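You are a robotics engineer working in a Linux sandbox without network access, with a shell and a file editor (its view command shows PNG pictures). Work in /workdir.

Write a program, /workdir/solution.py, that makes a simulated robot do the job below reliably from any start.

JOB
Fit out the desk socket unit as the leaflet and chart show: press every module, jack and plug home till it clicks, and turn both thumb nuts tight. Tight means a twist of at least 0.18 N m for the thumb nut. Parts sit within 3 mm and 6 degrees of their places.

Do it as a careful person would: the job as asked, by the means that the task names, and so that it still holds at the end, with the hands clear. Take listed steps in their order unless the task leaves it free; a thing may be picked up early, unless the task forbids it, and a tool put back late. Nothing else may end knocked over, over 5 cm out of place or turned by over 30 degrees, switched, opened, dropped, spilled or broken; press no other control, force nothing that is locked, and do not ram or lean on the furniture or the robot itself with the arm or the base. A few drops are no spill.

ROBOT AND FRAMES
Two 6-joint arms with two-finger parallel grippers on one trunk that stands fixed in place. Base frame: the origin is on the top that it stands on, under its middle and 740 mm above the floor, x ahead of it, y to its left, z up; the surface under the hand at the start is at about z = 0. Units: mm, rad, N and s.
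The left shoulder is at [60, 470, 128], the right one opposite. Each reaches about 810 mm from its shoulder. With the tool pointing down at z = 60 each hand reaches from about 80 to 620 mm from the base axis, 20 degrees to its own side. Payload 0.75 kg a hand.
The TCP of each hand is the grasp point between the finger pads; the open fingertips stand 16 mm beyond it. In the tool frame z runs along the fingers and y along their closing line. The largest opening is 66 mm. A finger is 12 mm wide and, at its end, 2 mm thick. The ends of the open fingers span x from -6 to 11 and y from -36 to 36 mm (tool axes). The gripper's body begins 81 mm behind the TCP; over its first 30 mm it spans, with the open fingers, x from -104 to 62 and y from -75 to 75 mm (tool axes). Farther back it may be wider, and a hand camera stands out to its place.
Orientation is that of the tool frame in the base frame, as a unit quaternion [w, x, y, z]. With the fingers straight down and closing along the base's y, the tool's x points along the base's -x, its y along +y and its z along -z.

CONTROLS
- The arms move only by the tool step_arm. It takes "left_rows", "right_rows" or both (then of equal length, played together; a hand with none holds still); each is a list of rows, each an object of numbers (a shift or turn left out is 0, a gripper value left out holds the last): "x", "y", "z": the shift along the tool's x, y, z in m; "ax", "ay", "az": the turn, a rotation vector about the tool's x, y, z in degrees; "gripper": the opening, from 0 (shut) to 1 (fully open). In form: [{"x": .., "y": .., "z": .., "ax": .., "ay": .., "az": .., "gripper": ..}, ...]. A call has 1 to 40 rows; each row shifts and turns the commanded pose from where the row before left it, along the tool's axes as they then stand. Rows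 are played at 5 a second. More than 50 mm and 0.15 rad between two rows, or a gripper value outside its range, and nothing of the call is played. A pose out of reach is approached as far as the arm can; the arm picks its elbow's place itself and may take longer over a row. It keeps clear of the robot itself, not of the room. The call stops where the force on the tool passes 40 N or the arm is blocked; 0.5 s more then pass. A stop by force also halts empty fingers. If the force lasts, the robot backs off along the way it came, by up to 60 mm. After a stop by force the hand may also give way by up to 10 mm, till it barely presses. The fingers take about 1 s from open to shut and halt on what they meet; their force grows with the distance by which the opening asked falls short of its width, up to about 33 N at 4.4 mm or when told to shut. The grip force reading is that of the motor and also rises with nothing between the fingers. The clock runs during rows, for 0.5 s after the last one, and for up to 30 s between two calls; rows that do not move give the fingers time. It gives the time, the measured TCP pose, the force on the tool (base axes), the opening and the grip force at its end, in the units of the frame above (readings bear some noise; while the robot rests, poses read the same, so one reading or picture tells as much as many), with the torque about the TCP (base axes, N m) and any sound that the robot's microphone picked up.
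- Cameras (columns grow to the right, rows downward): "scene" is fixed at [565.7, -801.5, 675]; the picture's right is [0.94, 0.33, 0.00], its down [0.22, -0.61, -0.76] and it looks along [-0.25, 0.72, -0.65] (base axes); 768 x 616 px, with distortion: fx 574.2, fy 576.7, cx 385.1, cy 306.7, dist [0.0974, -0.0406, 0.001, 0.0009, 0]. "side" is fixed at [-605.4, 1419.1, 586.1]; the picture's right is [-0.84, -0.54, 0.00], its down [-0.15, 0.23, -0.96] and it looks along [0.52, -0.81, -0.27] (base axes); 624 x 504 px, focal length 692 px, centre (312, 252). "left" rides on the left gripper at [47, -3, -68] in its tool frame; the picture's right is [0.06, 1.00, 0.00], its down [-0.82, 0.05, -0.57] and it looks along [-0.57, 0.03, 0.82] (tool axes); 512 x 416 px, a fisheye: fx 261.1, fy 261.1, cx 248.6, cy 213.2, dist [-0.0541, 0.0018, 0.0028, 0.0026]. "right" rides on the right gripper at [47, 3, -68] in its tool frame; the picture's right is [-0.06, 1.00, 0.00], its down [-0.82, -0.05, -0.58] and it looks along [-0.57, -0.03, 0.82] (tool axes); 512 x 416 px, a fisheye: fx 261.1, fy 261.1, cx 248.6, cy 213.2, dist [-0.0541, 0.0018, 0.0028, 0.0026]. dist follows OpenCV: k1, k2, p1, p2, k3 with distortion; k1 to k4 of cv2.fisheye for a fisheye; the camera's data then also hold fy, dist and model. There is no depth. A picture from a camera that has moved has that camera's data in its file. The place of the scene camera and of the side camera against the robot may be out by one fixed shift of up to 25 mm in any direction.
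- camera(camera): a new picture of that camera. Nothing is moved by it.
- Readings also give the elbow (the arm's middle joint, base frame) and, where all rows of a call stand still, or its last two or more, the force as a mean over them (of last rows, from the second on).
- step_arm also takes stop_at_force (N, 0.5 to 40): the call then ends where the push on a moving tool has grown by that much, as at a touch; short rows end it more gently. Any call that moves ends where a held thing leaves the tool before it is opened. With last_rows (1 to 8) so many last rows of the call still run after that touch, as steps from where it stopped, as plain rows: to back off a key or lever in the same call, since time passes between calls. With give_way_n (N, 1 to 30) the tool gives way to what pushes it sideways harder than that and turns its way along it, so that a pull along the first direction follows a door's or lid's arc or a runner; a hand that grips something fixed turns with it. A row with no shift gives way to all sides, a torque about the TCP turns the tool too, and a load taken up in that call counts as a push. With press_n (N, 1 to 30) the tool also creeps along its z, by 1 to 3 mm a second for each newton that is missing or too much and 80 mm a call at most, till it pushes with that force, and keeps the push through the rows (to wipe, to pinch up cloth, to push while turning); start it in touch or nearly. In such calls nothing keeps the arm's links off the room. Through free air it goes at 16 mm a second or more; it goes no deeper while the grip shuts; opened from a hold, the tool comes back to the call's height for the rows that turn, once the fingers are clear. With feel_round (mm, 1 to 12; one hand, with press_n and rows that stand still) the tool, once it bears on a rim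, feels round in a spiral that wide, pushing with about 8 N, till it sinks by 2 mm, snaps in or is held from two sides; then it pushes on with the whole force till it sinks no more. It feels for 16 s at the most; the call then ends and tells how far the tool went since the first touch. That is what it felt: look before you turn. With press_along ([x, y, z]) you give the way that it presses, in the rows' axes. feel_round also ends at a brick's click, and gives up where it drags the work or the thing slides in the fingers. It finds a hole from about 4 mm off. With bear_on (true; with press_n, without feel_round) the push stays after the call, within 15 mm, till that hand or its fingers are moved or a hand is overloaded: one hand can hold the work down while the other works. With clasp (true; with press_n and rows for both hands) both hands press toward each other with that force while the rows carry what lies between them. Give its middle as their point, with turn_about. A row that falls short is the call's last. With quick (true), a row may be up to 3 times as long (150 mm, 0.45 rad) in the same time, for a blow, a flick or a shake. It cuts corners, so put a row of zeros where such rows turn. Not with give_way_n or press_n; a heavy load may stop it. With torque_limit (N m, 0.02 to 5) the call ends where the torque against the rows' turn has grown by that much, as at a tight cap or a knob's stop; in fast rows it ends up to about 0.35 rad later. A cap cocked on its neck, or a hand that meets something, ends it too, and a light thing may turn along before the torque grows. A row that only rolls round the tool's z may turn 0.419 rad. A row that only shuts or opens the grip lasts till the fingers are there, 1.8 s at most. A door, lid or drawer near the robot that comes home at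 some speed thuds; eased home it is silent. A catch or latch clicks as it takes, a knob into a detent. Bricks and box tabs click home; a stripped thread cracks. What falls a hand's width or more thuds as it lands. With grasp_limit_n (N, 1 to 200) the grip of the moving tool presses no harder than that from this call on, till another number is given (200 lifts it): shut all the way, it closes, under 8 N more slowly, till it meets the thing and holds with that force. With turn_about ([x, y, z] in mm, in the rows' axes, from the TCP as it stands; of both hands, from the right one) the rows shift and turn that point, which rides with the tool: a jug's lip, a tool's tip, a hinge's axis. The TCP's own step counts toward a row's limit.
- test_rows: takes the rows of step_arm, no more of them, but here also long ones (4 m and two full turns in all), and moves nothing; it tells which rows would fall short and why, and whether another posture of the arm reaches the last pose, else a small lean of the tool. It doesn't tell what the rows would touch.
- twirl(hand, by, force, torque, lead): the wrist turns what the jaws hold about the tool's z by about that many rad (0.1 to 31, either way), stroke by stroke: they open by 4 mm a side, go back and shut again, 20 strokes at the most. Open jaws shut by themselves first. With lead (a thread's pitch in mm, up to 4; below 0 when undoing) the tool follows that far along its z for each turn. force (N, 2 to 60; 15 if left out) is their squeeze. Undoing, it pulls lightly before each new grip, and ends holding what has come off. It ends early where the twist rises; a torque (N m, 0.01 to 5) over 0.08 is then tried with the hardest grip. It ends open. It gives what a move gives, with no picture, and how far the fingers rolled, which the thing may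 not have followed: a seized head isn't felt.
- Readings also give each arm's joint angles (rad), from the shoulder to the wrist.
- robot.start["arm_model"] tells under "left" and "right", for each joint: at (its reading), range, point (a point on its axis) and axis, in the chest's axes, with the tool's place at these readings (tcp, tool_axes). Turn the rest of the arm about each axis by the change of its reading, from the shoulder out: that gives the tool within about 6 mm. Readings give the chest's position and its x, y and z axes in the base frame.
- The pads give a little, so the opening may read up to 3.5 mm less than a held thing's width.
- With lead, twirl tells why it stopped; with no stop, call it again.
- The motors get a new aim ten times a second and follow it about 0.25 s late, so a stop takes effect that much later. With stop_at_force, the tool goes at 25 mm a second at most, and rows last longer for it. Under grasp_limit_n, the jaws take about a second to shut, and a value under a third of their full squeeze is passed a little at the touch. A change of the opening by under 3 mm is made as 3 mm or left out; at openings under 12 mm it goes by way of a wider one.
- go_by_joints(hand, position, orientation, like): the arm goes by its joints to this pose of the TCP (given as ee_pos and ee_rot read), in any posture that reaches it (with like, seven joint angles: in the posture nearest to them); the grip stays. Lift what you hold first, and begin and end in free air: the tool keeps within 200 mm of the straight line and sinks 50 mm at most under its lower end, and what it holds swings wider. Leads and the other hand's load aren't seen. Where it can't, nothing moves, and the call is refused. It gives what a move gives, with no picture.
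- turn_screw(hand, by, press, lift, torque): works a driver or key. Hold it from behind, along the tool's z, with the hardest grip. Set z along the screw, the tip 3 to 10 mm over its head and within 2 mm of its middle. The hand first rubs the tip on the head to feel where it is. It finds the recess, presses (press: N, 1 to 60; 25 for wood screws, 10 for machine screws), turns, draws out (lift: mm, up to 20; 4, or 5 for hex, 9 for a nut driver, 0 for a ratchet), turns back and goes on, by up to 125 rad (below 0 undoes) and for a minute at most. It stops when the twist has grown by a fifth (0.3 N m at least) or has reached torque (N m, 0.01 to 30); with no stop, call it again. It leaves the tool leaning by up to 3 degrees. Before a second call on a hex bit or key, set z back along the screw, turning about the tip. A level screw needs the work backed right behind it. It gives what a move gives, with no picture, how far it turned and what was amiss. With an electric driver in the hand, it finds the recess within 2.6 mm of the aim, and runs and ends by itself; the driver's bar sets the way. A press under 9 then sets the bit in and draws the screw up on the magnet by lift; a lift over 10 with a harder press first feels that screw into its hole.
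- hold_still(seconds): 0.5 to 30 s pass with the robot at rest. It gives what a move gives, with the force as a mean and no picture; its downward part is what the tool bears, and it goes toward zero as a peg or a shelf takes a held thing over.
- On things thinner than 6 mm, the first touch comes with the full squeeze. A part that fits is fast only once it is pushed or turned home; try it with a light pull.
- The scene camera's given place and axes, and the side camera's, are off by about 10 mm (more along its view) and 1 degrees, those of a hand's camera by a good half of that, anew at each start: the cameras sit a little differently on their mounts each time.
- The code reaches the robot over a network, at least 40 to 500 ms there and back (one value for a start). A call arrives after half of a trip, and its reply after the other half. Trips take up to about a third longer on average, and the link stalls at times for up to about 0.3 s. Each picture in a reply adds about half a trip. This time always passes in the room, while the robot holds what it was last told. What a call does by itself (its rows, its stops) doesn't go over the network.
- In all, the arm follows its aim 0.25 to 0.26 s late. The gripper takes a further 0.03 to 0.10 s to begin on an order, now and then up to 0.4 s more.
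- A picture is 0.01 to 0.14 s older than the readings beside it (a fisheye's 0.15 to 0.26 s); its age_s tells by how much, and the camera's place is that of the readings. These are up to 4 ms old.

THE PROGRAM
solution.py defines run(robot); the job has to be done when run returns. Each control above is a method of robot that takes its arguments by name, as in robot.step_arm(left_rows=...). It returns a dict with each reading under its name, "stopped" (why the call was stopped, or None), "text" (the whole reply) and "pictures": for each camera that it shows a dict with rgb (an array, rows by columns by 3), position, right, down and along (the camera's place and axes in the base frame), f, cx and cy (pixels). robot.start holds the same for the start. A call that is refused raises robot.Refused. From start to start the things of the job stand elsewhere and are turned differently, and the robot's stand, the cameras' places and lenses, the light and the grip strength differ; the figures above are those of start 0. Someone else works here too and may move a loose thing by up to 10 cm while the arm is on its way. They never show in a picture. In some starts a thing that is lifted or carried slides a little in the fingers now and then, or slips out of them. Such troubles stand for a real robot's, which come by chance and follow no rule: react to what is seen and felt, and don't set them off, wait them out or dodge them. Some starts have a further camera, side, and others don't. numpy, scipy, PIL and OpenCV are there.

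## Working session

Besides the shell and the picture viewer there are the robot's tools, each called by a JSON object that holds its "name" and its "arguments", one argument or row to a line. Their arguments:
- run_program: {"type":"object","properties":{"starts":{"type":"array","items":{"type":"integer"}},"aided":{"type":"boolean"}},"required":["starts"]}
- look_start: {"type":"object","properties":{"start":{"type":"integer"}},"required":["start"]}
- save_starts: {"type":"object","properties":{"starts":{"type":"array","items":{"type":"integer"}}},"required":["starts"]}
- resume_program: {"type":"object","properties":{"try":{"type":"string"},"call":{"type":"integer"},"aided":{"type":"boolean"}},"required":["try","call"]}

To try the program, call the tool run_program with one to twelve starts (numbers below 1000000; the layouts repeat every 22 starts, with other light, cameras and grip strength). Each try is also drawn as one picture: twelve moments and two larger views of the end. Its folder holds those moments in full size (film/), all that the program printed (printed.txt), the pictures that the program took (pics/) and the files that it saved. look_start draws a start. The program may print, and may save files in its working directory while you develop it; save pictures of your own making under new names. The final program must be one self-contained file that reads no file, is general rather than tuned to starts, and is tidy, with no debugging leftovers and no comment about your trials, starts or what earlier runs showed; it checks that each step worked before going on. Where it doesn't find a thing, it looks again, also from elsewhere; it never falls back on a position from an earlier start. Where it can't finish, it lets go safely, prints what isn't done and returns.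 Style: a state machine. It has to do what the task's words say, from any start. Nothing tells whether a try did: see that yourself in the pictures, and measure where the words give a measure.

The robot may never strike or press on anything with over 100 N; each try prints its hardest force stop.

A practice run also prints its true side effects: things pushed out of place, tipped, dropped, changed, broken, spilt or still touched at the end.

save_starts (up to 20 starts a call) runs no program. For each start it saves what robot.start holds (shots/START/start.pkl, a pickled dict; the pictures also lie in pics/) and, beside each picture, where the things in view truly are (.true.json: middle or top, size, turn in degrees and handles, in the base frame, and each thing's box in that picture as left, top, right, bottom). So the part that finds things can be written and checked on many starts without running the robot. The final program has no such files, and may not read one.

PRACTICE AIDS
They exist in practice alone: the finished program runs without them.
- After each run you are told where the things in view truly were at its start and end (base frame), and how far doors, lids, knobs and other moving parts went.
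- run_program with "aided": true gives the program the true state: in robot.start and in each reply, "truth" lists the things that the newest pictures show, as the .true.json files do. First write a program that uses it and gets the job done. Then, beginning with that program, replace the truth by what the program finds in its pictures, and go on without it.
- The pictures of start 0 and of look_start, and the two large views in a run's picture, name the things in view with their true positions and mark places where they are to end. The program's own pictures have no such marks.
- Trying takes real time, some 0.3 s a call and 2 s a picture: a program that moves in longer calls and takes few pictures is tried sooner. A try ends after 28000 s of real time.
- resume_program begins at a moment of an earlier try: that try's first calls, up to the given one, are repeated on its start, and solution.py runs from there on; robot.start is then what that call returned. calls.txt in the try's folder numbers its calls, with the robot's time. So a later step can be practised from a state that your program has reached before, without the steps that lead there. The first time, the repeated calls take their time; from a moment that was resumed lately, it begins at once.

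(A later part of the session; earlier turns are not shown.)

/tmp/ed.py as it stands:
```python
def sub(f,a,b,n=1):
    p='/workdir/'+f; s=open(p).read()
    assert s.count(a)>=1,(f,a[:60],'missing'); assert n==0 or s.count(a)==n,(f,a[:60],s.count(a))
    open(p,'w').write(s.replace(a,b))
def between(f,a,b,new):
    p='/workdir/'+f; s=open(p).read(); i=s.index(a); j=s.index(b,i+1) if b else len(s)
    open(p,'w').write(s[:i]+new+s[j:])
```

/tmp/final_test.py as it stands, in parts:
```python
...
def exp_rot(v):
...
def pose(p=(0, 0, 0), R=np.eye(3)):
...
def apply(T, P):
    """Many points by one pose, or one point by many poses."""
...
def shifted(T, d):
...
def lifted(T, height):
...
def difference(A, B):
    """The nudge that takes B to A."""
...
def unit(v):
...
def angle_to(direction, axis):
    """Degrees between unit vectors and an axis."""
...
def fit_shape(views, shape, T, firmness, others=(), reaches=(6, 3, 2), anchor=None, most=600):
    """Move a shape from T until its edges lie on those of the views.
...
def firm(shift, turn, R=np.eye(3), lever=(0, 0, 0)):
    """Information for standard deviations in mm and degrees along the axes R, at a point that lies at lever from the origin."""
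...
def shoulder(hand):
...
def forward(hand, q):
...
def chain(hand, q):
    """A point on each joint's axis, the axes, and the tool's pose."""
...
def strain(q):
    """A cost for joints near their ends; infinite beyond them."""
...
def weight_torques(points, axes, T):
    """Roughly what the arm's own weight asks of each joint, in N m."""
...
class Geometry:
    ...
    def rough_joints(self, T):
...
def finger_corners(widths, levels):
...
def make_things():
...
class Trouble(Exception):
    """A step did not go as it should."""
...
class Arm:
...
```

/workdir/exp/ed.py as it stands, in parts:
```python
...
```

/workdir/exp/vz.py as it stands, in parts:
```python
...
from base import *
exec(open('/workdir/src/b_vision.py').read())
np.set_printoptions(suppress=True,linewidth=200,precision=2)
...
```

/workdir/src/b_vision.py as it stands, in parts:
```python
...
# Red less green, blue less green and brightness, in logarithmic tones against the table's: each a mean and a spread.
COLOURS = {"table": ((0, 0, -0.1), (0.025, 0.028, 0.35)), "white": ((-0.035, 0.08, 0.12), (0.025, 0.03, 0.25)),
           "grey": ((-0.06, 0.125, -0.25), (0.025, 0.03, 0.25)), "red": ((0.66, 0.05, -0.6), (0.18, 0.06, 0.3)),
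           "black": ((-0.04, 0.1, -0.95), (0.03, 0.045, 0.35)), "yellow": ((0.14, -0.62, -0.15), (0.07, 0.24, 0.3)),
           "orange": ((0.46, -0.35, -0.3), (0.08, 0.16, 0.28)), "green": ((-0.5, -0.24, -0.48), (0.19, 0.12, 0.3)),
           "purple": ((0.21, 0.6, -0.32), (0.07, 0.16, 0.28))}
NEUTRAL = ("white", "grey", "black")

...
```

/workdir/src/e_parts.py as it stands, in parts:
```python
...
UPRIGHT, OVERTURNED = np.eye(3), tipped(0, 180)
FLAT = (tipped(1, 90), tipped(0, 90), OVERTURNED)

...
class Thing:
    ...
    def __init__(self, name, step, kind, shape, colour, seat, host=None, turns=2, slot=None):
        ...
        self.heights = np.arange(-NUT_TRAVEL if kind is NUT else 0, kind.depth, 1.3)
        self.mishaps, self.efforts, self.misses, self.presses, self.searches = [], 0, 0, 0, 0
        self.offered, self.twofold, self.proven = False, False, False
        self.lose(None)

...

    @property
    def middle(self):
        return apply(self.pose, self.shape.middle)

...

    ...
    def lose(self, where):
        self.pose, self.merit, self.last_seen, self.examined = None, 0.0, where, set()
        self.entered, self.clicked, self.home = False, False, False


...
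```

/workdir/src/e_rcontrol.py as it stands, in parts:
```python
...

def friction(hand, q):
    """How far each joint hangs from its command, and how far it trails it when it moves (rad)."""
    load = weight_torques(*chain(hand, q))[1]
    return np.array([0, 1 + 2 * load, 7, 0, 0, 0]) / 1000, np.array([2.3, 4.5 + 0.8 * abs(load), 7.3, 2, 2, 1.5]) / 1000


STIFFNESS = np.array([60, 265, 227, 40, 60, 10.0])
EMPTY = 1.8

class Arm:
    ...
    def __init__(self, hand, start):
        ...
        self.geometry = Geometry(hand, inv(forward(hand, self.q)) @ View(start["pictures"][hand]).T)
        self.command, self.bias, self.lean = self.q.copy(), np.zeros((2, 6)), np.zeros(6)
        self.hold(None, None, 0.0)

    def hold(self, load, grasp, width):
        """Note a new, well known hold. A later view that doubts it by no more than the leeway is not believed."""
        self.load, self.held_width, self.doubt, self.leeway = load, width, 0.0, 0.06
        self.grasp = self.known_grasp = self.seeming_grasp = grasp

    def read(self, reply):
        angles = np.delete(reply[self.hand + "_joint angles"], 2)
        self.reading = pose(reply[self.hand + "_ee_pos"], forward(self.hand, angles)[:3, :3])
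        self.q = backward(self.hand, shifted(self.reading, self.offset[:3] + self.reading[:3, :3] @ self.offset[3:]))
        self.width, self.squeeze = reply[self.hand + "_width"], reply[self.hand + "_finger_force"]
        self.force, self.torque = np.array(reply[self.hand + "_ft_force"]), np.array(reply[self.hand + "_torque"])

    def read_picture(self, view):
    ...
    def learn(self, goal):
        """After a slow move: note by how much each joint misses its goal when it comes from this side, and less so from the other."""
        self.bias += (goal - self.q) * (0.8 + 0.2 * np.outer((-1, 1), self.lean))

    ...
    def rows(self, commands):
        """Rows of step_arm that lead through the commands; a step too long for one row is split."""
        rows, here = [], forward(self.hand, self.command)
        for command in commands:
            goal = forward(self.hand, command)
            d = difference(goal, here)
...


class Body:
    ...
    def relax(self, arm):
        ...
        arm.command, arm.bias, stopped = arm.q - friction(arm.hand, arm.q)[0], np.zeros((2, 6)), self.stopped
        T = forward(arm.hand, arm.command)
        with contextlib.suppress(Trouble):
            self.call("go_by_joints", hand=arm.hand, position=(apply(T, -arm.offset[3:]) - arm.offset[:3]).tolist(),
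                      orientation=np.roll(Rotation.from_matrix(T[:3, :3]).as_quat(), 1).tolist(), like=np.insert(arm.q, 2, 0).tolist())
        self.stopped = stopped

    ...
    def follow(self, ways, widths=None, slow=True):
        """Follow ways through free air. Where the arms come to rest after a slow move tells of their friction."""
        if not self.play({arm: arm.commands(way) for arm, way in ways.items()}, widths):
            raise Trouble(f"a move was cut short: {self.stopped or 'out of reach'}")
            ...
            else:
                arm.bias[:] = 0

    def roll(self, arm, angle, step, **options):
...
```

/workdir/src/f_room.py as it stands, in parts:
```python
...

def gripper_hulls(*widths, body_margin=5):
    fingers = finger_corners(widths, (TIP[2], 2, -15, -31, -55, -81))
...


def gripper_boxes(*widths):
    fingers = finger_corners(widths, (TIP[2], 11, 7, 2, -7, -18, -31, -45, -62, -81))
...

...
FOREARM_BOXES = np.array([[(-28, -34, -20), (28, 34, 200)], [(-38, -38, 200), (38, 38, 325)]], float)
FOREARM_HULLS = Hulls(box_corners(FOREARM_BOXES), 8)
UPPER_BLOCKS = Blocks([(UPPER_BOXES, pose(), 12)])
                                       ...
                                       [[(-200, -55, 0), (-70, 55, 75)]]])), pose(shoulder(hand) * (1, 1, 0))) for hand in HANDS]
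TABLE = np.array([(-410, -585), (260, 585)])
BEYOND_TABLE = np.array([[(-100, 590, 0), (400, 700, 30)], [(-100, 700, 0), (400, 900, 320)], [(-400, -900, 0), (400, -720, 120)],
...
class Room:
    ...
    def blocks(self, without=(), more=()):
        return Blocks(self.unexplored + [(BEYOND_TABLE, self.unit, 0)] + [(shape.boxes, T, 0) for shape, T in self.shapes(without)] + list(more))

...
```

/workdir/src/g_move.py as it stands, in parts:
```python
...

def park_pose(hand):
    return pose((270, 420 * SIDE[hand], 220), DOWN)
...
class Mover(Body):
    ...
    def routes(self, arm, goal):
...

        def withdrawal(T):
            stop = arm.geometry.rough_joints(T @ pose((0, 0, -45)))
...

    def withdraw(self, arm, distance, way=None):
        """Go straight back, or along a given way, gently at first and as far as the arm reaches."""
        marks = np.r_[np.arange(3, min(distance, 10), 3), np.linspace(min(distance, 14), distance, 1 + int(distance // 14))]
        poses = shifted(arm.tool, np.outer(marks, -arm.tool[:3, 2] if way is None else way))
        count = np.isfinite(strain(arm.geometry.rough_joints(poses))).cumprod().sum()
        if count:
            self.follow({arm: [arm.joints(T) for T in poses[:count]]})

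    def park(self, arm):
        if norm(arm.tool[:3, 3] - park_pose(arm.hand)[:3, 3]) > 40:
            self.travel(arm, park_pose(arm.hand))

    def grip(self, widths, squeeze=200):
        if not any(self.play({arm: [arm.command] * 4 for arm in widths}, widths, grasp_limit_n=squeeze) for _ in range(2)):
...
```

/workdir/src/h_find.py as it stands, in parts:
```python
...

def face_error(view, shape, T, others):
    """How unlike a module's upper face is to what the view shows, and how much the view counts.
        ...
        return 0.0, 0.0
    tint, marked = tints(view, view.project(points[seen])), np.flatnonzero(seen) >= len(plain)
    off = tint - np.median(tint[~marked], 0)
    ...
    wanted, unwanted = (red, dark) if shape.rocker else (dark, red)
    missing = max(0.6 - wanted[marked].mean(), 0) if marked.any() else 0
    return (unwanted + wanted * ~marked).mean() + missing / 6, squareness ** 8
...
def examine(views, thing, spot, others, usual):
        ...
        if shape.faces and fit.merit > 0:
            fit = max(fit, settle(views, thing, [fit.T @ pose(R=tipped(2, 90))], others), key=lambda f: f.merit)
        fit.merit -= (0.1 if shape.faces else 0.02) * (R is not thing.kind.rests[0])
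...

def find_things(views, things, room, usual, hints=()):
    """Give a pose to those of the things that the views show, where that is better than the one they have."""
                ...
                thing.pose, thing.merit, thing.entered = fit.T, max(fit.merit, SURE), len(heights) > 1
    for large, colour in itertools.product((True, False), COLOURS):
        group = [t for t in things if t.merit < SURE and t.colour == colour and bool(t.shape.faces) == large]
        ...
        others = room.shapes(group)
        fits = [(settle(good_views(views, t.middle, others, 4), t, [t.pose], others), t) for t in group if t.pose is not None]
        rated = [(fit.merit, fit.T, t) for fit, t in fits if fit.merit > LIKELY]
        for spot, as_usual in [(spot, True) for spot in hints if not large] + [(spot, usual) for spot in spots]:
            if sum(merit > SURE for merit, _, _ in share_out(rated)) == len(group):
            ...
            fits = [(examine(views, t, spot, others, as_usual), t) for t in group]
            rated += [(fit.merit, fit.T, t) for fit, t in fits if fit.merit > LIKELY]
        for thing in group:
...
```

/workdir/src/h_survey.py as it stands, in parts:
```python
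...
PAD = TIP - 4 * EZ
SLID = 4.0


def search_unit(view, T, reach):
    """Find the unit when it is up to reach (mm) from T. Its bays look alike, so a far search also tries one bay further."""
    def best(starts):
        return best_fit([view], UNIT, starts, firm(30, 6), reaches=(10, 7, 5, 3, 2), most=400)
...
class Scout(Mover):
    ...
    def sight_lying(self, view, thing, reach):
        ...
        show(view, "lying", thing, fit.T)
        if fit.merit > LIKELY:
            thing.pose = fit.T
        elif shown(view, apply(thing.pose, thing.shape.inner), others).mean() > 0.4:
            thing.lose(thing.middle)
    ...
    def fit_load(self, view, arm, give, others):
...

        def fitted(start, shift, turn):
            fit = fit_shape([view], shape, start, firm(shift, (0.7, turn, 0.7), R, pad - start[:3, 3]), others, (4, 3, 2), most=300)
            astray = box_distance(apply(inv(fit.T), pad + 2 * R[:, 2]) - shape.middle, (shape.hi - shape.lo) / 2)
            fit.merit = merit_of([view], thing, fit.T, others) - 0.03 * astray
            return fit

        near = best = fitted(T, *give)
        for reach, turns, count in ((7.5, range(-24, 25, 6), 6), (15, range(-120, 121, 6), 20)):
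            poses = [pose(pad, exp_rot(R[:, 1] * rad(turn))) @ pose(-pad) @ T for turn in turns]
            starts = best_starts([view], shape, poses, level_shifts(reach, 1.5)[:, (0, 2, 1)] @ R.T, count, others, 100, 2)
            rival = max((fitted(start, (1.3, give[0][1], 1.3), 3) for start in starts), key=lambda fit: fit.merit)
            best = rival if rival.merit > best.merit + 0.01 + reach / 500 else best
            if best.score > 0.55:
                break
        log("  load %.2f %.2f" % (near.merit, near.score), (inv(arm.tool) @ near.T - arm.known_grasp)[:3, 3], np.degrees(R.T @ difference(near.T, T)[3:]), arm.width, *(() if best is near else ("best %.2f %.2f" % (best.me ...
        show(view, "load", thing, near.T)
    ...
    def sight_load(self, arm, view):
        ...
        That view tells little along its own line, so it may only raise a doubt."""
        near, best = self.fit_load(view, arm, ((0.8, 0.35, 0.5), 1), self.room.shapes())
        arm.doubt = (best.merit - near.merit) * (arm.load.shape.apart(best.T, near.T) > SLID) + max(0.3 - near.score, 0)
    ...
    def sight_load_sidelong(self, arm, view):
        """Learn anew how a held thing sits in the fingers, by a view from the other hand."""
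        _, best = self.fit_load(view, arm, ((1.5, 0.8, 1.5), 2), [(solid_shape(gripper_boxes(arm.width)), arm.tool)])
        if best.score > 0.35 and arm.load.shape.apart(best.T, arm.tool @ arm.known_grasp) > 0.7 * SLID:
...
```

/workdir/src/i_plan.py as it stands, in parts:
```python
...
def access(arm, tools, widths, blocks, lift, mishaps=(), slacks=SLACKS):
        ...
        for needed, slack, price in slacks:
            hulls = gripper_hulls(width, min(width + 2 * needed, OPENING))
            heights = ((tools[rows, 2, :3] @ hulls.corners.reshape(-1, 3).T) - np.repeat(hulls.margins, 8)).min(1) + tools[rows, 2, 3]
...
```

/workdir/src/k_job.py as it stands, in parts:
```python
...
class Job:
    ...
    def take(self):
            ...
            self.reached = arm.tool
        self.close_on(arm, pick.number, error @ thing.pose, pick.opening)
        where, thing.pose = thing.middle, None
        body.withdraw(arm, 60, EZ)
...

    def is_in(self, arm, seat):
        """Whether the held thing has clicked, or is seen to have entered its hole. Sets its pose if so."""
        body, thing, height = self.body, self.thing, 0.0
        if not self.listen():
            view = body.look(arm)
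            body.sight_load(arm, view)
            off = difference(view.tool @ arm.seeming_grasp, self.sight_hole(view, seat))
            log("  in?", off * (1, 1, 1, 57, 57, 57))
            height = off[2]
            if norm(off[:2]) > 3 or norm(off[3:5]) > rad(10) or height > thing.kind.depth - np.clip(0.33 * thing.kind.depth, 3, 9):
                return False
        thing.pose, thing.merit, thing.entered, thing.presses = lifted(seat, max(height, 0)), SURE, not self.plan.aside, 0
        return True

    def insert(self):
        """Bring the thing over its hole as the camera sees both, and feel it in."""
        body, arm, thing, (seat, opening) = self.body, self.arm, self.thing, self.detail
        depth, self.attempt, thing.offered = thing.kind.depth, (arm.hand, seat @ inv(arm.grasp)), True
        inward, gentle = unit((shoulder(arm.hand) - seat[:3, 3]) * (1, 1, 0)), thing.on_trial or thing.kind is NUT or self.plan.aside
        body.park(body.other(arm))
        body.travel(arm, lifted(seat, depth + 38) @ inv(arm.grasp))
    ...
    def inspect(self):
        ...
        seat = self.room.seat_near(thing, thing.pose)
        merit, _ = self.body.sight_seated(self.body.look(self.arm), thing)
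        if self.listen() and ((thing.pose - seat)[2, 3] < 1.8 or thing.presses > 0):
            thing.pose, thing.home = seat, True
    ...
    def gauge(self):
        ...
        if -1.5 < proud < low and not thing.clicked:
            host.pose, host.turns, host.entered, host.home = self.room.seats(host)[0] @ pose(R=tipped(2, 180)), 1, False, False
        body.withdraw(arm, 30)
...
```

```bash
cd /workdir && cat > /tmp/e1.py <<'E'
import sys; sys.path.insert(0,'exp')
from ed import *
f='src/e_rcontrol.py'
between(f,'def friction','STIFFNESS','''def friction(hand, q):
    """How far each joint hangs from its command, and how far it trails it when it moves (rad)."""
    load = weight_torques(*chain(hand, q))
    return (np.array([0, 2.3 + 1.9 * load[1], 8.5, 10 * load[3], 7 * load[4], 0]) / 1000,
            np.array([2.5, 3.4 + 1.25 * abs(load[1]), 7.6, 2, 2.9, 2.3]) / 1000)


''')
sub(f,'EMPTY = 1.8','EMPTY, LEEWAY = 1.8, 0.06')
sub(f,'load, width, 0.0, 0.06','load, width, 0.0, LEEWAY')
sub(f,'''self.command, self.bias, self.lean = self.q.copy(), np.zeros((2, 6)), np.zeros(6)''','''self.command, self.bias, self.lean, self.travelled = self.q.copy(), np.zeros((2, 6)), np.zeros(6), False''')
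sub(f,'''    def read(self, reply):
        angles = np.delete(reply[self.hand + "_joint angles"], 2)
        self.reading = pose(reply[self.hand + "_ee_pos"], forward(self.hand, angles)[:3, :3])
''','''    def read(self, reply):
        """Take a reply's readings. The tool's position reads finer than the joint angles, and so sets them right."""
        angles = np.delete(reply[self.hand + "_joint angles"], 2)
        points, axes, T = chain(self.hand, angles)
        slopes = np.cross(axes, T[:3, 3] - points).T
        self.reading = forward(self.hand, angles + np.linalg.pinv(slopes) @ (reply[self.hand + "_ee_pos"] - T[:3, 3]))
''')
sub(f,'''    @property
    def tool(self):''','''    def as_read(self, q):
        """The tool's pose at some joint angles, as the plain readings would give it."""
        T = forward(self.hand, q)
        return shifted(T, -self.offset[:3] - T[:3, :3] @ self.offset[3:])

    @property
    def tool(self):''')
sub(f,'self.bias += (goal - self.q) * (0.8 + 0.2 * np.outer((-1, 1), self.lean))','self.bias += (goal - self.q) * np.abs(self.lean) * (0.5 + 0.25 * np.outer((-1, 1), self.lean))')
sub(f,'rows, here = [], forward(self.hand, self.command)','rows, here = [], self.as_read(self.command)')
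sub(f,'goal = forward(self.hand, command)','goal = self.as_read(command)')
sub(f,'''        T = forward(arm.hand, arm.command)
        with contextlib.suppress(Trouble):
            self.call("go_by_joints", hand=arm.hand, position=(apply(T, -arm.offset[3:]) - arm.offset[:3]).tolist(),
                      orientation=np.roll(Rotation.from_matrix(T[:3, :3]).as_quat(), 1).tolist(), like=np.insert(arm.q, 2, 0).tolist())
''','''        T, arm.travelled = arm.as_read(arm.command), False
        with contextlib.suppress(Trouble):
            self.call("go_by_joints", hand=arm.hand, position=T[:3, 3].tolist(), like=np.insert(arm.q, 2, 0).tolist(),
                      orientation=np.roll(Rotation.from_matrix(T[:3, :3]).as_quat(), 1).tolist())
''')
sub(f,'''        """Follow ways through free air. Where the arms come to rest after a slow move tells of their friction."""
''','''        """Follow ways through free air. A slow move starts from a known command, and where it ends tells of the friction."""
        for arm in ways:
            if slow and arm.travelled:
                self.relax(arm)
''')
sub(f,'''                arm.bias[:] = 0
''','''                arm.bias, arm.travelled = np.zeros((2, 6)), True
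''')

f='src/f_room.py'
between(f,'def gripper_hulls','def gripper_boxes','''def gripper_hulls(*widths, body_margin=5, trail=0):
    """What the gripper sweeps between some openings, and its body when it goes back by trail."""
    fingers, body = finger_corners(widths, (TIP[2], 2, -15, -31, -55, -81)), box_corners(BODY_BOXES - np.outer((trail, 0), EZ))
    return Hulls(np.concatenate([fingers, body]), np.r_[(0, 0, 0.3, 1, 2) * 2, np.full(len(body), body_margin)])


''')
sub(f,'FOREARM_HULLS = Hulls(box_corners(FOREARM_BOXES), 8)','BODY_HULLS, FOREARM_HULLS = Hulls(box_corners(BODY_BOXES), 5), Hulls(box_corners(FOREARM_BOXES), 8)')
sub(f,'''TABLE = np.array''','''KEEP_OUT = [(round_boxes(88, 60, 170), pose(shoulder(hand) * (1, 1, 0)), 0) for hand in HANDS]
TABLE = np.array''')
sub(f,'''        return Blocks(self.unexplored + [(BEYOND_TABLE, self.unit, 0)] + [(shape.boxes, T, 0) for shape, T in self.shapes(without)] + list(more))''',
'''        solids = [(shape.boxes, T, 0) for shape, T in self.shapes(without)]
        return Blocks(self.unexplored + KEEP_OUT + [(BEYOND_TABLE, self.unit, 0)] + solids + list(more))''')

f='src/g_move.py'
between(f,'    def withdraw','    def park','''    def withdraw(self, arm, distance, way=None):
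        """Go straight back, or along a given way, gently at first and as far as the arm reaches; upward where its back is not clear."""
        marks = np.r_[0, np.arange(3, min(distance, 10), 3), np.linspace(min(distance, 14), distance, 1 + int(distance // 14))]
        poses = shifted(arm.tool, np.outer(marks, -arm.tool[:3, 2] if way is None else way))
        gaps = clearance(BODY_HULLS, poses, self.room.blocks(), 3)
        if way is None and gaps.min() < gaps[0] - 1:
            last = np.argmax(gaps < gaps[0] - 1) - 1
            poses[last:] = lifted(poses[last], marks[last:, None] - marks[last])
        count = np.isfinite(strain(arm.geometry.rough_joints(poses[1:]))).cumprod().sum()
        if count:
            self.follow({arm: [arm.joints(T) for T in poses[1:count + 1]]})

''')
sub('src/i_plan.py','hulls = gripper_hulls(width, min(width + 2 * needed, OPENING))','hulls = gripper_hulls(width, min(width + 2 * needed, OPENING), trail=22)')

f='src/b_vision.py'
between(f,'COLOURS = {','NEUTRAL =','''COLOURS = {"table": ((0, 0, -0.1), (0.025, 0.028, 0.35)), "white": ((-0.035, 0.08, 0.12), (0.025, 0.03, 0.25)),
           "grey": ((-0.06, 0.125, -0.25), (0.025, 0.03, 0.25)), "red": ((0.66, 0.05, -0.7), (0.18, 0.06, 0.36)),
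           "black": ((-0.04, 0.1, -0.95), (0.03, 0.045, 0.35)), "yellow": ((0.135, -0.62, -0.45), (0.06, 0.24, 0.5)),
           "orange": ((0.46, -0.35, -0.5), (0.08, 0.16, 0.42)), "green": ((-0.55, -0.26, -0.65), (0.19, 0.12, 0.42)),
           "purple": ((0.21, 0.6, -0.55), (0.07, 0.16, 0.42))}
''')

f='src/h_find.py'
sub(f,'''def face_error(''','''def face_marks(view, shape, points, plain):
    """How much points of a module's face, against those that are plain, look like its marks, and like marks of another kind."""
    tint = tints(view, view.project(points))
    off = tint - np.median(tint[plain], 0)
    red = np.clip((off[:, 0] - 0.2) / 0.15, 0, 1)
    dark = np.clip((-off[:, 2] - 0.25) / 0.15, 0, 1) * (1 - red)
    return (red, dark) if shape.rocker else (dark, red)


def crosswise(view, thing, T):
    """Whether a module shows its marks a quarter turn from the way that they would lie at T."""
    if thing.kind is not MODULE or thing.turns == 4 or angle_to(unit(view.T[:3, 3] - apply(T, EZ * 42)), T[:3, 2]) > 50:
        return False
    marked, grid = thing.shape.faces[0][2], level_shifts(17, 1)
    grid = grid[norm(grid, axis=1) < 17]
    points = apply(T, grid + EZ * marked[0, 2])
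    seen = shown(view, points, [])
    marks = face_marks(view, thing.shape, points, norm(grid, axis=1) > 14)[0] * seen
    if seen.mean() < 0.8 or marks.sum() < 20:
        return False
    return np.cov(grid.T, aweights=marks).diagonal() @ (1, -1, 0) / (marked.var(0) @ (1, -1, 0)) < -0.45


def face_error(''')
between(f,'''    tint, marked = tints(view, view.project(points[seen]))''','    missing =','''    marked = np.flatnonzero(seen) >= len(plain)
    wanted, unwanted = face_marks(view, shape, points[seen], ~marked)
''')
between(f,'def find_things','    for large, colour in','''def find_in_holes(views, thing, room, usual):
    """Look for a thing in its slot of the rack, where a tall one may also lean, and in its seat if it has been there."""
    others = room.shapes([thing])
    holes = [(room.unit @ thing.slot, [0])] if thing.slot is not None else []
    holes += [(room.seats(thing)[0], thing.heights)] if thing.offered else []
    for bottom, heights in holes:
        near = good_views(views, apply(bottom, thing.shape.middle), others, 4)
        fit = fit_in_hole(near, thing, bottom, heights, others)
        if fit.merit > CREDIBLE and thing.merit < SURE:
            thing.pose, thing.merit, thing.entered = fit.T, max(fit.merit, SURE), len(heights) > 1
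        elif len(heights) == 1 and near and not usual and thing.pose is None and thing.kind is not JACK:
            mouth, leans = lifted(bottom, thing.kind.depth + 2), [tipped(axis, degrees) for axis in (0, 1) for degrees in (-24, -16, -8, 8, 16, 24)]
            poses = [mouth @ pose(R=lean) @ pose(-EZ * thing.kind.depth) for lean in leans]
            fit = settle(near, thing, best_starts(near, thing.shape, poses, level_shifts(3, 1.5), 3, others, 100), others)
            if fit.merit > CREDIBLE:
                thing.pose, thing.merit = fit.T, fit.merit


def rating(fit, thing):
    """(merit, pose, thing), with less merit near places where the fingers have shut on nothing."""
    misses = sum(norm(apply(fit.T, thing.shape.middle) - point) < 40 for point in thing.empty_places)
    return max(fit.merit - 0.12 * misses, LIKELY), fit.T, thing


def find_things(views, things, room, usual, hints=()):
    """Give a pose to those of the things that the views show, where that is better than the one they have."""
    fixed, votes = room.shapes([t for t in room.things if not (t.home or t.kind is FRAME)]), {}
    for thing in things:
        find_in_holes(views, thing, room, usual)
''')
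sub(f,'''        fits = [(settle(good_views(views, t.middle, others, 4), t, [t.pose], others), t) for t in group if t.pose is not None]
        rated = [(fit.merit, fit.T, t) for fit, t in fits if fit.merit > LIKELY]
''','''        known = [(t.former_pose if t.pose is None else t.pose, t) for t in group]
        fits = [(settle(good_views(views, apply(T, t.shape.middle), others, 4), t, [T], others), t) for T, t in known if T is not None]
        rated = [rating(fit, t) for fit, t in fits if fit.merit > LIKELY]
''')
sub(f,'rated += [(fit.merit, fit.T, t) for fit, t in fits if fit.merit > LIKELY]','rated += [rating(fit, t) for fit, t in fits if fit.merit > LIKELY]')

f='src/e_parts.py'
sub(f,'''        self.mishaps, self.efforts, self.misses, self.presses, self.searches = [], 0, 0, 0, 0
        self.offered, self.twofold, self.proven = False, False, False
''','''        self.mishaps, self.empty_places, self.efforts, self.misses, self.presses, self.searches = [], [], 0, 0, 0, 0
        self.pose, self.offered, self.twofold, self.proven = None, False, False, False
''')
sub(f,'''        self.pose, self.merit, self.last_seen, self.examined = None, 0.0, where, set()''','''        self.former_pose, self.pose, self.merit, self.last_seen, self.examined = self.pose, None, 0.0, where, set()''')

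f='src/h_survey.py'
sub(f,'''        if fit.merit > LIKELY:
            thing.pose = fit.T
        elif''','''        if fit.merit > LIKELY or fit.score > 0.6:
            thing.pose = fit.T
        elif''')
E
python /tmp/e1.py && W=170 ./lg 034_start16 100 120 "off|TEXT" | head -40; W=170 ./lg 034_start1 858 892 "off|TEXT|place|host" | head -40
```

```text
858   shut 32.5 35.7 [-0.4 -0.5 1.9]
860   load 0.57 0.24 [-0.3 0.2 -0.0] [-0.0 -0.0 -0.1] 32.5
860   CHECK_HOLD safety plug
863   load 0.61 0.30 [-0.2 -0.0 0.8] [0.0 0.5 -0.3] 32.5 best 0.64 0.32 [-8.5 0.1 5.1] [-0.1 -4.6 -0.3]
864   load 0.57 0.20 [0.1 -0.1 -0.0] [0.0 -0.3 0.2] 32.5 best 0.62 0.26 [-0.0 0.4 -4.3] [-0.0 -0.3 -0.2]
865   DECIDE safety plug
865   next 6.3 right tilt 86
865   HAND_OVER safety plug
865   meet [320.8 -9.4 124.6] site 28.5 5.8 V 87
867   load 0.37 0.18 [-0.1 0.1 0.0] [-0.0 0.0 -0.2] 32.4 best 0.43 0.26 [3.0 0.1 -1.0] [0.0 13.1 0.1]
867   CHECK_HOLD safety plug
870   load 0.58 0.24 [-0.1 0.1 0.2] [-0.1 0.4 -0.1] 32.4 best 0.63 0.29 [-7.7 0.0 4.0] [-0.1 -5.7 0.1]
871   load 0.59 0.20 [0.2 0.1 0.0] [0.0 -0.2 0.2] 32.4
872   DECIDE safety plug
872   next 6.5 right tilt 86
872   HAND_OVER safety plug
872   meet [320.9 -9.3 124.6] site 28.5 5.8 V 87
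874   load 0.37 0.22 [-0.2 -0.1 0.0] [-0.0 0.1 -0.1] 31.9 best 0.48 0.29 [3.0 0.3 -1.9] [0.1 12.6 0.1]
879   load 0.55 0.18 [0.1 -0.1 0.1] [-0.0 -0.2 -0.1] 31.8 best 0.63 0.24 [3.2 0.3 -2.3] [0.1 12.6 0.2]
880   reached [0.5 -0.3 -0.8] [-0.1 0.5 -0.2]
881   shut 7.9 5.8 [-0.5 0.7 0.0]
882   TROUBLE the fingers did not shut on it as they should
882   RECOVER safety plug
884   CHECK_HOLD safety plug
888   load 0.60 0.29 [-0.0 -0.0 0.2] [-0.1 -1.0 -0.0] 31.8 best 0.64 0.34 [-7.7 -0.0 4.2] [-0.1 -6.5 -0.1]
889   load 0.55 0.21 [0.1 0.0 0.0] [0.0 0.0 0.1] 31.8 best 0.61 0.26 [-2.1 -0.1 13.2] [0.0 19.2 0.1]
890   DECIDE safety plug
890   next 7.0 right tilt 86
890   HAND_OVER safety plug
890   meet [342.7 3.3 124.6] site 28.5 5.8 V 86
892   load 0.40 0.16 [0.1 0.1 -0.0] [-0.0 0.1 0.1] 31.8 best 0.61 0.26 [25.3 0.1 -32.2] [0.1 -113.5 0.1]
892   CHECK_HOLD safety plugTraceback (most recent call last):
  File "/tmp/e1.py", line 64, in <module>
    sub(f,'''TABLE = np.array''','''KEEP_OUT = [(round_boxes(88, 60, 170), pose(shoulder(hand) * (1, 1, 0)), 0) for hand in HANDS]
    ~~~^^^^^^^^^^^^^^^^^^^^^^^^^^^^^^^^^^^^^^^^^^^^^^^^^^^^^^^^^^^^^^^^^^^^^^^^^^^^^^^^^^^^^^^^^^^^^^^^^^^^^^^^^^^^^^^^^^^^^^^^^^^
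    TABLE = np.array''')
    ^^^^^^^^^^^^^^^^^^^^
  File "/workdir/exp/ed.py", line 3, in sub
    assert s.count(a)>=1,(f,a[:60],'missing'); assert n==0 or s.count(a)==n,(f,a[:60],s.count(a))
                                                      ^^^^^^^^^^^^^^^^^^^^^
AssertionError: ('src/f_room.py', 'TABLE = np.array', 2)
```

```bash
cd /workdir && cp old/src_0640/*.py src/ && python - <<'E'
s=open('/tmp/e1.py').read()
s=s.replace("""sub(f,'''TABLE = np.array''','''KEEP_OUT = [(round_boxes(88, 60, 170), pose(shoulder(hand) * (1, 1, 0)), 0) for hand in HANDS]
TABLE = np.array''')""","""sub(f,'''\\nTABLE = np.array''','''\\nKEEP_OUT = [(round_boxes(88, 60, 170), pose(shoulder(hand) * (1, 1, 0)), 0) for hand in HANDS]
TABLE = np.array''')""")
open('/tmp/e1.py','w').write(s)
E
python /tmp/e1.py && W=170 ./lg 034_start16 100 120 "off|TEXT" | head -30; cat exp/t_load.py | head -30
```

```text
100   lying 0.77 0.56 [0.9 -0.1 0.0 -0.0 0.0 -0.2]
100   TAKE blank module
100   pick 7.1 left site 38.5 46.8 open 66.0 tilt 30 skew 14 [15.3 286.1 21.5]
102   lying 0.74 0.60 [-0.2 0.5 -0.4 0.0 -0.1 -0.1]
103   reached [0.3 -0.9 1.4] [0.1 0.2 0.9]
104   reached [-1.0 -0.4 -0.4] [-0.7 -1.3 -0.2]
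105   shut 46.9 46.8 [0.8 -0.5 0.1]
107   load 0.36 0.04 [0.0 0.0 -0.0] [-0.0 -0.0 0.0] 46.9 best 0.54 0.28 [15.6 -0.1 5.6] [0.0 21.8 0.1]
107   CHECK_HOLD blank module
110   load 0.50 0.21 [-0.1 0.2 1.5] [-0.1 0.1 0.0] 46.9 best 0.60 0.45 [0.7 0.3 2.6] [-0.7 -3.0 -0.5]
111   load 0.31 0.17 [-0.0 -0.5 0.1] [0.4 0.1 -0.4] 46.9 best 0.44 0.27 [28.1 -0.2 9.5] [0.1 30.5 -0.0]
112   DECIDE blank module
112   next 2.1 left tilt 33
112   INSERT blank module
115   load 0.55 0.21 [-0.2 -0.2 -0.0] [0.2 0.0 -0.2] 46.9 best 0.60 0.32 [10.9 0.1 3.9] [0.1 19.1 -0.5]
115   place 0.67 217 [0.3 -0.1 0.0]
116   over [-0.0 1.1 1.9] [-0.4 0.9 0.0]
118   felt [-0.1 -0.2 23.6] [-0.1 0.4 -0.7]
120   felt [-0.8 6.5 9.0] [-0.1 -0.6 -0.3]
import sys; sys.path.insert(0,'/workdir/exp')
from lib import *
run=glob.glob('/workdir/runs/%s'%sys.argv[1])[0]; ns=list(map(int,sys.argv[2:]))
th={t.name:t for t in make_things()}; ims=[]
for s in read_shows(run):
    if s['n'] in ns and s['tag']=='load':
        view=pic_view(run,s['view']); thing=th[s['name']]; shape=thing.shape; T=s['T']; R,pad=view.tool[:3,:3],apply(view.tool,PAD)
        def fitted(start):
            f=fit_shape([view], shape, start, firm((1.3, 0.35, 1.0), (0.7, 3, 0.7), R, pad - start[:3, 3]), [], (4, 3, 2), most=300); f.merit=merit_of([view],thing,f.T,[]); return f
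        t0=time.time(); fits=[fitted(T)]
        poses=[pose(pad, exp_rot(R[:, 1] * rad(turn))) @ pose(-pad) @ T for turn in range(-90,91,6)]
        fits+=sorted(map(fitted,best_starts([view],shape,poses,level_shifts(15,1.5)[:, (0, 2, 1)] @ R.T,20,[],100,2)),key=lambda f:-f.merit)[:4]
        print(s['n'],'%.1fs'%(time.time()-t0))
        for f in fits:
            d=inv(view.tool)@f.T
            ims.append(label(zoom(view,pad,40,[(shape,f.T)],200),'%d m%.2f s%.2f n%d\n%s tilt %.0f'%(s['n'],f.merit,f.score,f.seen,apply(inv(f.T),pad).round(0),np.degrees(math.atan2(d[0,2],-d[2,2])))))
mont(ims,5,'/workdir/v/a.png')
```

```bash
cd /workdir && cat > /tmp/e2.py <<'E'
import sys; sys.path.insert(0,'exp')
from ed import *
f='src/h_survey.py'
between(f,'        def fitted(start, shift, turn):','        log("  load','''        def fitted(start, shift, turn):
            fit = fit_shape([view], shape, start, firm(shift, turn, R, pad - start[:3, 3]), others, (4, 3, 2), most=300)
            astray = box_distance(apply(inv(fit.T), pad + 2 * R[:, 2]) - shape.middle, (shape.hi - shape.lo) / 2)
            fit.merit = merit_of([view], thing, fit.T, others) - 0.03 * astray
            return fit

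        near = best = fitted(T, *give)
        for turns, reach, count, twist, margin in SLIPS:
            poses = [pose(pad, exp_rot(R @ rad(turn))) @ pose(-pad) @ T for turn in turns]
            starts = best_starts([view], shape, poses, level_shifts(reach, 1.5)[:, (0, 2, 1)] @ R.T, count, others, 100, 2)
            rival = max((fitted(start, (1.3, give[0][1] + twist / 5, 1.3), (twist, 3, twist)) for start in starts), key=lambda fit: fit.merit)
            best = rival if rival.merit > best.merit + margin else best
            if best.score > 0.55:
                break
''')
sub(f,'((0.8, 0.35, 0.5), 1)','((0.8, 0.35, 0.5), (0.7, 1, 0.7))')
sub(f,'((1.5, 0.8, 1.5), 2)','((1.5, 0.8, 1.5), (0.7, 2, 0.7))')
sub(f,'SLID = 4.0\n','''SLID = 4.0
# How a held thing may have slipped: a little, far, or askew between the pads. For each, the turns to try (degrees about
# the tool's axes), the shifts' reach, how many fits, how far they may twist, and by how much they have to be better.
SLIPS = ((np.outer(range(-24, 25, 6), EY), 7.5, 6, 0.7, 0.025), (np.outer(range(-120, 121, 6), EY), 15, 20, 0.7, 0.04),
         (np.array(list(itertools.product(range(-21, 22, 7), (-10, 0, 10), range(-21, 22, 7)))), 3, 12, 4, 0.05))
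''')
E
python /tmp/e2.py && cat > exp/t_load2.py <<'E'
import sys; sys.path.insert(0,'/workdir/exp')
from lib import *
import lib, types
lib.log=lambda *a,**k: None
th={t.name:t for t in make_things()}; ims=[]
for spec in sys.argv[1:]:
  name,ns=spec.split(':'); run='/workdir/runs/'+name; ns=list(map(int,ns.split(',')))
  for s in read_shows(run):
    if s['n'] in ns and s['tag']=='load':
        view=pic_view(run,s['view']); thing=th[s['name']]; T=s['T']
        arm=types.SimpleNamespace(load=thing,tool=view.tool,known_grasp=inv(view.tool)@T,width=view.opening)
        t0=time.time(); near,best=Scout.fit_load(None,view,arm,((0.8, 0.35, 0.5), (0.7, 1, 0.7)),[])
        R=view.tool[:3,:3]; d=np.degrees(R.T@difference(best.T,T)[3:])
        print(name,s['n'],'%.2f %.2f | %.2f %.2f'%(near.merit,near.score,best.merit,best.score),(inv(view.tool)@best.T-arm.known_grasp)[:3,3],d,'%.1fs'%(time.time()-t0))
        ims.append(label(zoom(view,apply(view.tool,PAD),45,[(thing.shape,best.T)],230),'%d'%s['n']))
mont(ims,4,'/workdir/v/a.png')
E
python exp/t_load2.py 034_start16:107,111,115 034_start1:860,864,867,874,889
```

```text
Traceback (most recent call last):
  File "/workdir/exp/t_load2.py", line 2, in <module>
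    from lib import *
  File "/workdir/exp/lib.py", line 4, in <module>
    for _f in sorted(glob.glob('/workdir/src/[a-y]_*.py')): exec(compile(open(_f).read(),_f,'exec'))
                                                                 ~~~~~~~^^^^^^^^^^^^^^^^^^^^^^^^^^^
  File "/workdir/src/g_move.py", line 54
    """Go straight back, or along a given way, gently at first and as far as the arm reaches; upward where its back is not clear."""
    ^^^^^^^^^^^^^^^^^^^^^^^^^^^^^^^^^^^^^^^^^^^^^^^^^^^^^^^^^^^^^^^^^^^^^^^^^^^^^^^^^^^^^^^^^^^^^^^^^^^^^^^^^^^^^^^^^^^^^^^^^^^^^^^^
IndentationError: expected an indented block after function definition on line 53
```

View /workdir/v/a.png

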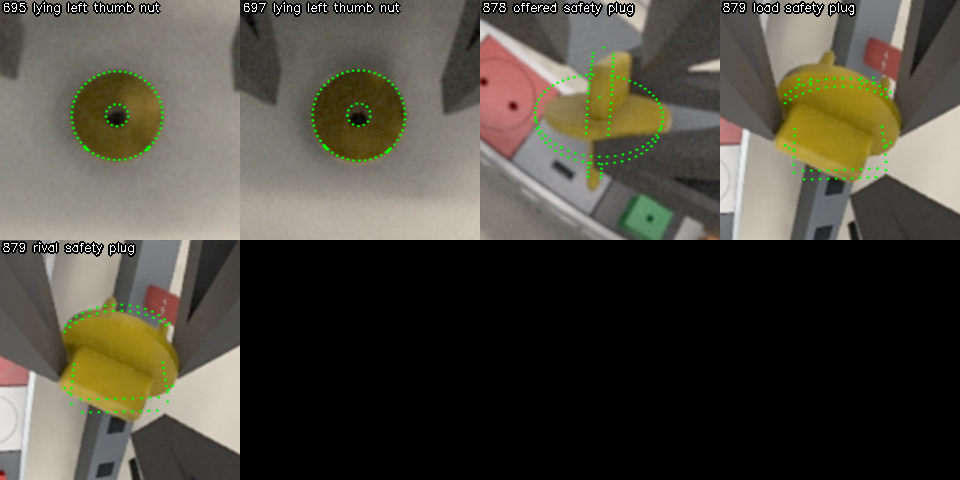

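```bash
cd /workdir && cp old/src_0640/*.py src/ && sed -i "s/between(f,'    def withdraw','    def park'/between(f,'    def withdraw(self','    def park(self'/" /tmp/e1.py && python /tmp/e1.py && python /tmp/e2.py && python exp/t_load2.py 034_start16:107,111,115 034_start1:860,864,867,874,889
```

```text
034_start16 107 0.36 0.05 | 0.77 0.87 [ 2.85 -0.13  2.94] [ 2.05  0.32 -4.63] 0.4s
034_start16 111 0.33 0.18 | 0.67 0.52 [ 6.66 -7.24 -1.03] [12.49 10.44 -0.84] 0.4s
034_start16 115 0.57 0.23 | 0.81 0.72 [ 1.48 -0.9  -1.15] [ 3.26  0.94 -3.41] 0.4s
034_start1 860 0.57 0.26 | 0.74 0.54 [ 0.18 -7.18 -0.95] [-2.23  0.8  20.61] 0.4s
034_start1 864 0.57 0.20 | 0.82 0.66 [ 0.21 -6.03 -1.74] [-13.42  -0.89  19.82] 0.4s
034_start1 867 0.54 0.19 | 0.76 0.55 [-0.42 -6.61 -0.63] [ 0.02  1.29 19.77] 0.4s
034_start1 874 0.57 0.21 | 0.77 0.54 [-0.49 -6.41 -0.56] [-7.29 -0.01 21.63] 0.4s
034_start1 889 0.56 0.21 | 0.80 0.61 [-0.4  -6.57 -1.4 ] [-7.54 -0.71 21.64] 0.4s
```

View /workdir/v/a.png

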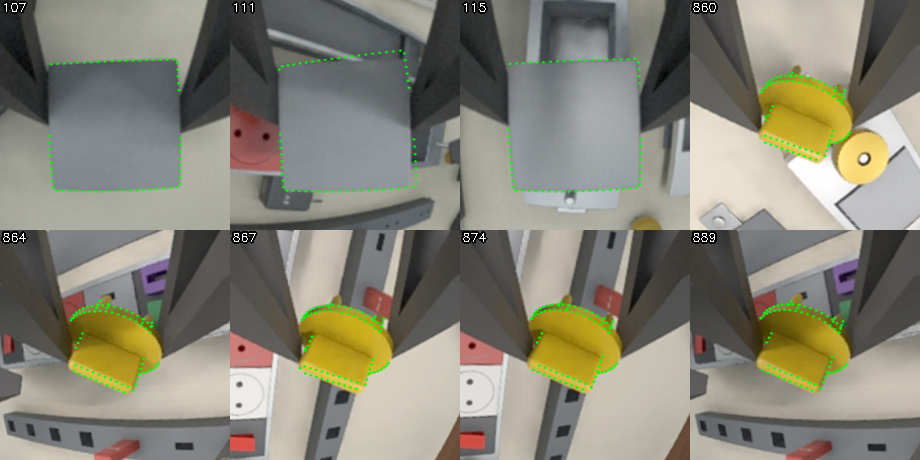

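```bash
cd /workdir && cat > exp/t_load3.py <<'E'
import sys; sys.path.insert(0,'/workdir/exp')
from lib import *
import lib, types
lib.log=lambda *a,**k: None
th={t.name:t for t in make_things()}; ims=[]; N=0
for run in sorted(glob.glob('/workdir/runs/034*')):
  for s in read_shows(run):
    if s['tag']=='load' and norm(apply(s['view']['tool'],PAD)-apply(s['T'],th[s['name']].shape.middle))<35 and s['view']['opening']<60:
        view=pic_view(run,s['view']); thing=th[s['name']]; T=s['T']; N+=1
        arm=types.SimpleNamespace(load=thing,tool=view.tool,known_grasp=inv(view.tool)@T,width=view.opening)
        near,best=Scout.fit_load(None,view,arm,((0.8, 0.35, 0.5), (0.7, 1, 0.7)),[])
        R=view.tool[:3,:3]; d=np.degrees(R.T@difference(best.T,T)[3:])
        if max(abs(d[0]),abs(d[2]))>2:
            print(run[-2:],s['n'],s['name'],'%.2f %.2f | %.2f %.2f'%(near.merit,near.score,best.merit,best.score),(inv(view.tool)@best.T-arm.known_grasp)[:3,3].round(),d.round(),flush=True)
            ims.append(label(zoom(view,apply(view.tool,PAD),40,[(thing.shape,best.T)],150),'%s/%d'%(run[-2:],s['n'])))
print(N); mont(ims[:48],8,'/workdir/v/b.png')
E
python exp/t_load3.py > /tmp/l3.txt 2>&1 &
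cat > /tmp/e3.py <<'E'
import sys; sys.path.insert(0,'exp')
from ed import *
f='src/h_survey.py'
sub(f,'''        near, best = self.fit_load(view, arm, ((0.8, 0.35, 0.5), (0.7, 1, 0.7)), self.room.shapes())
''','''        near, best = self.fit_load(view, arm, ((0.8, 0.35, 0.5), (0.7, 1, 0.7)), self.room.shapes())
        if near.score > 0.4 and crosswise(view, arm.load, near.T):
            arm.hold(arm.load, arm.known_grasp @ QUARTER_TURN, arm.held_width)
            return False
''')
sub('src/e_parts.py','''FLAT = (''','''QUARTER_TURN, HALF_TURN = pose(R=tipped(2, 90)), pose(R=tipped(2, 180))
FLAT = (''')
sub('src/h_find.py','fit.T @ pose(R=tipped(2, 90))','fit.T @ QUARTER_TURN')
f='src/k_job.py'
sub(f,'self.room.seats(host)[0] @ pose(R=tipped(2, 180))','self.room.seats(host)[0] @ HALF_TURN')
sub(f,'''        merit, _ = self.body.sight_seated(self.body.look(self.arm), thing)
        if self.listen() and''','''        view = self.body.look(self.arm)
        merit, _ = self.body.sight_seated(view, thing)
        if crosswise(view, thing, thing.pose):
            thing.pose, thing.turns, thing.entered = thing.pose @ QUARTER_TURN, 2, False
        elif self.listen() and''')
between(f,'    def is_in','    def insert','''    def is_in(self, arm, seat):
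        """Whether the held thing has clicked, or is seen to have entered its hole. Sets its pose if so."""
        body, thing, height = self.body, self.thing, 0.0
        if not self.listen():
            view, arm.leeway = body.look(arm), LEEWAY
            body.sight_load(arm, view)
            held, others = view.tool @ arm.seeming_grasp, self.room.shapes()
            in_hand = merit_of([view], thing, held, others)
            off = difference(held, self.sight_hole(view, seat))
            in_hole = fit_in_hole([view], thing, seat, thing.heights, others)
            log("  in?", off * (1, 1, 1, 57, 57, 57), "hand %.2f hole %.2f" % (in_hand, in_hole.merit), (in_hole.T - seat)[2, 3])
            if norm(off[:2]) > 3 or norm(off[3:5]) > rad(10):
                off[2] = np.inf
            height = (in_hole.T - seat)[2, 3] if in_hole.merit > max(in_hand - 0.02, 0.68) else off[2]
            if height > thing.kind.depth - np.clip(0.33 * thing.kind.depth, 3, 9):
                return False
        thing.pose, thing.merit, thing.entered, thing.presses = lifted(seat, max(height, 0)), SURE, not self.plan.aside, 0
        return True

''')
sub(f,'''        self.close_on(arm, pick.number, error @ thing.pose, pick.opening)
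''','''        if not self.close_on(arm, pick.number, error @ thing.pose, pick.opening):
            if arm_empty:
                thing.empty_places.append(thing.middle)
            raise Trouble("")
''')
E
sleep 200; cat /tmp/l3.txt
```

```text
t1 860 safety plug 0.57 0.26 | 0.74 0.54 [ 0. -7. -1.] [-2.  1. 21.]
t1 864 safety plug 0.57 0.20 | 0.82 0.66 [ 0. -6. -2.] [-13.  -1.  20.]
t1 867 safety plug 0.54 0.19 | 0.76 0.55 [-0. -7. -1.] [ 0.  1. 20.]
t1 871 safety plug 0.60 0.22 | 0.79 0.58 [-0. -7. -1.] [-8.  0. 20.]
t1 874 safety plug 0.57 0.21 | 0.77 0.54 [-0. -6. -1.] [-7. -0. 22.]
t1 879 safety plug 0.55 0.19 | 0.79 0.61 [-1. -7. -1.] [-12.  -1.  23.]
t1 889 safety plug 0.56 0.21 | 0.80 0.61 [-0. -7. -1.] [-8. -1. 22.]
t1 892 safety plug 0.55 0.16 | 0.81 0.62 [-1. -7. -1.] [-7. -1. 22.]
t1 896 safety plug 0.56 0.19 | 0.82 0.63 [-0. -6. -1.] [-18.  -2.  21.]
t1 899 safety plug 0.57 0.17 | 0.80 0.62 [-0. -7. -1.] [-8. -1. 22.]
t1 904 safety plug 0.56 0.19 | 0.80 0.59 [-1. -7. -1.] [-7. -0. 21.]
t1 982 receiver 0.58 0.26 | 0.76 0.59 [ 1. -0.  4.] [11. 10. -0.]
t1 988 receiver 0.58 0.25 | 0.76 0.63 [ 3. -0.  1.] [ 7. 12. -0.]
12 286 switch 0.46 0.19 | 0.59 0.39 [ 0. 10.  5.] [ 5. -9. 15.]
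12 290 switch 0.50 0.21 | 0.64 0.42 [ 0. 14. -0.] [ 7. -0. 19.]
12 303 switch 0.52 0.37 | 0.59 0.41 [-6.  9.  0.] [-15. -12.  -1.]
16 107 blank module 0.36 0.05 | 0.77 0.87 [ 3. -0.  3.] [ 2.  0. -5.]
16 111 blank module 0.33 0.18 | 0.67 0.52 [ 7. -7. -1.] [12. 10. -1.]
16 115 blank module 0.57 0.23 | 0.81 0.72 [ 1. -1. -1.] [ 3.  1. -3.]
16 401 orange jack 0.56 0.19 | 0.83 0.66 [ 0.  8. -3.] [-10.  -6. -18.]
16 405 orange jack 0.61 0.23 | 0.77 0.48 [ 4.  8. -1.] [ -9.   2. -18.]
16 408 orange jack 0.59 0.22 | 0.75 0.51 [3. 7. 0.] [ -5.   0. -17.]
16 1164 receiver 0.56 0.22 | 0.82 0.74 [3. 1. 2.] [-7.  2. -7.]
18 1103 receiver 0.62 0.31 | 0.68 0.44 [1. 0. 3.] [-6.  2. -2.]
18 1114 receiver 0.57 0.30 | 0.66 0.53 [-0. -1.  1.] [ 1. -0. -3.]
t5 344 purple jack 0.73 0.44 | 0.82 0.62 [-0. -5.  0.] [ 8. -0.  8.]
t5 346 purple jack 0.69 0.35 | 0.81 0.61 [-1. -5.  1.] [ 7. -1.  8.]
1204
```

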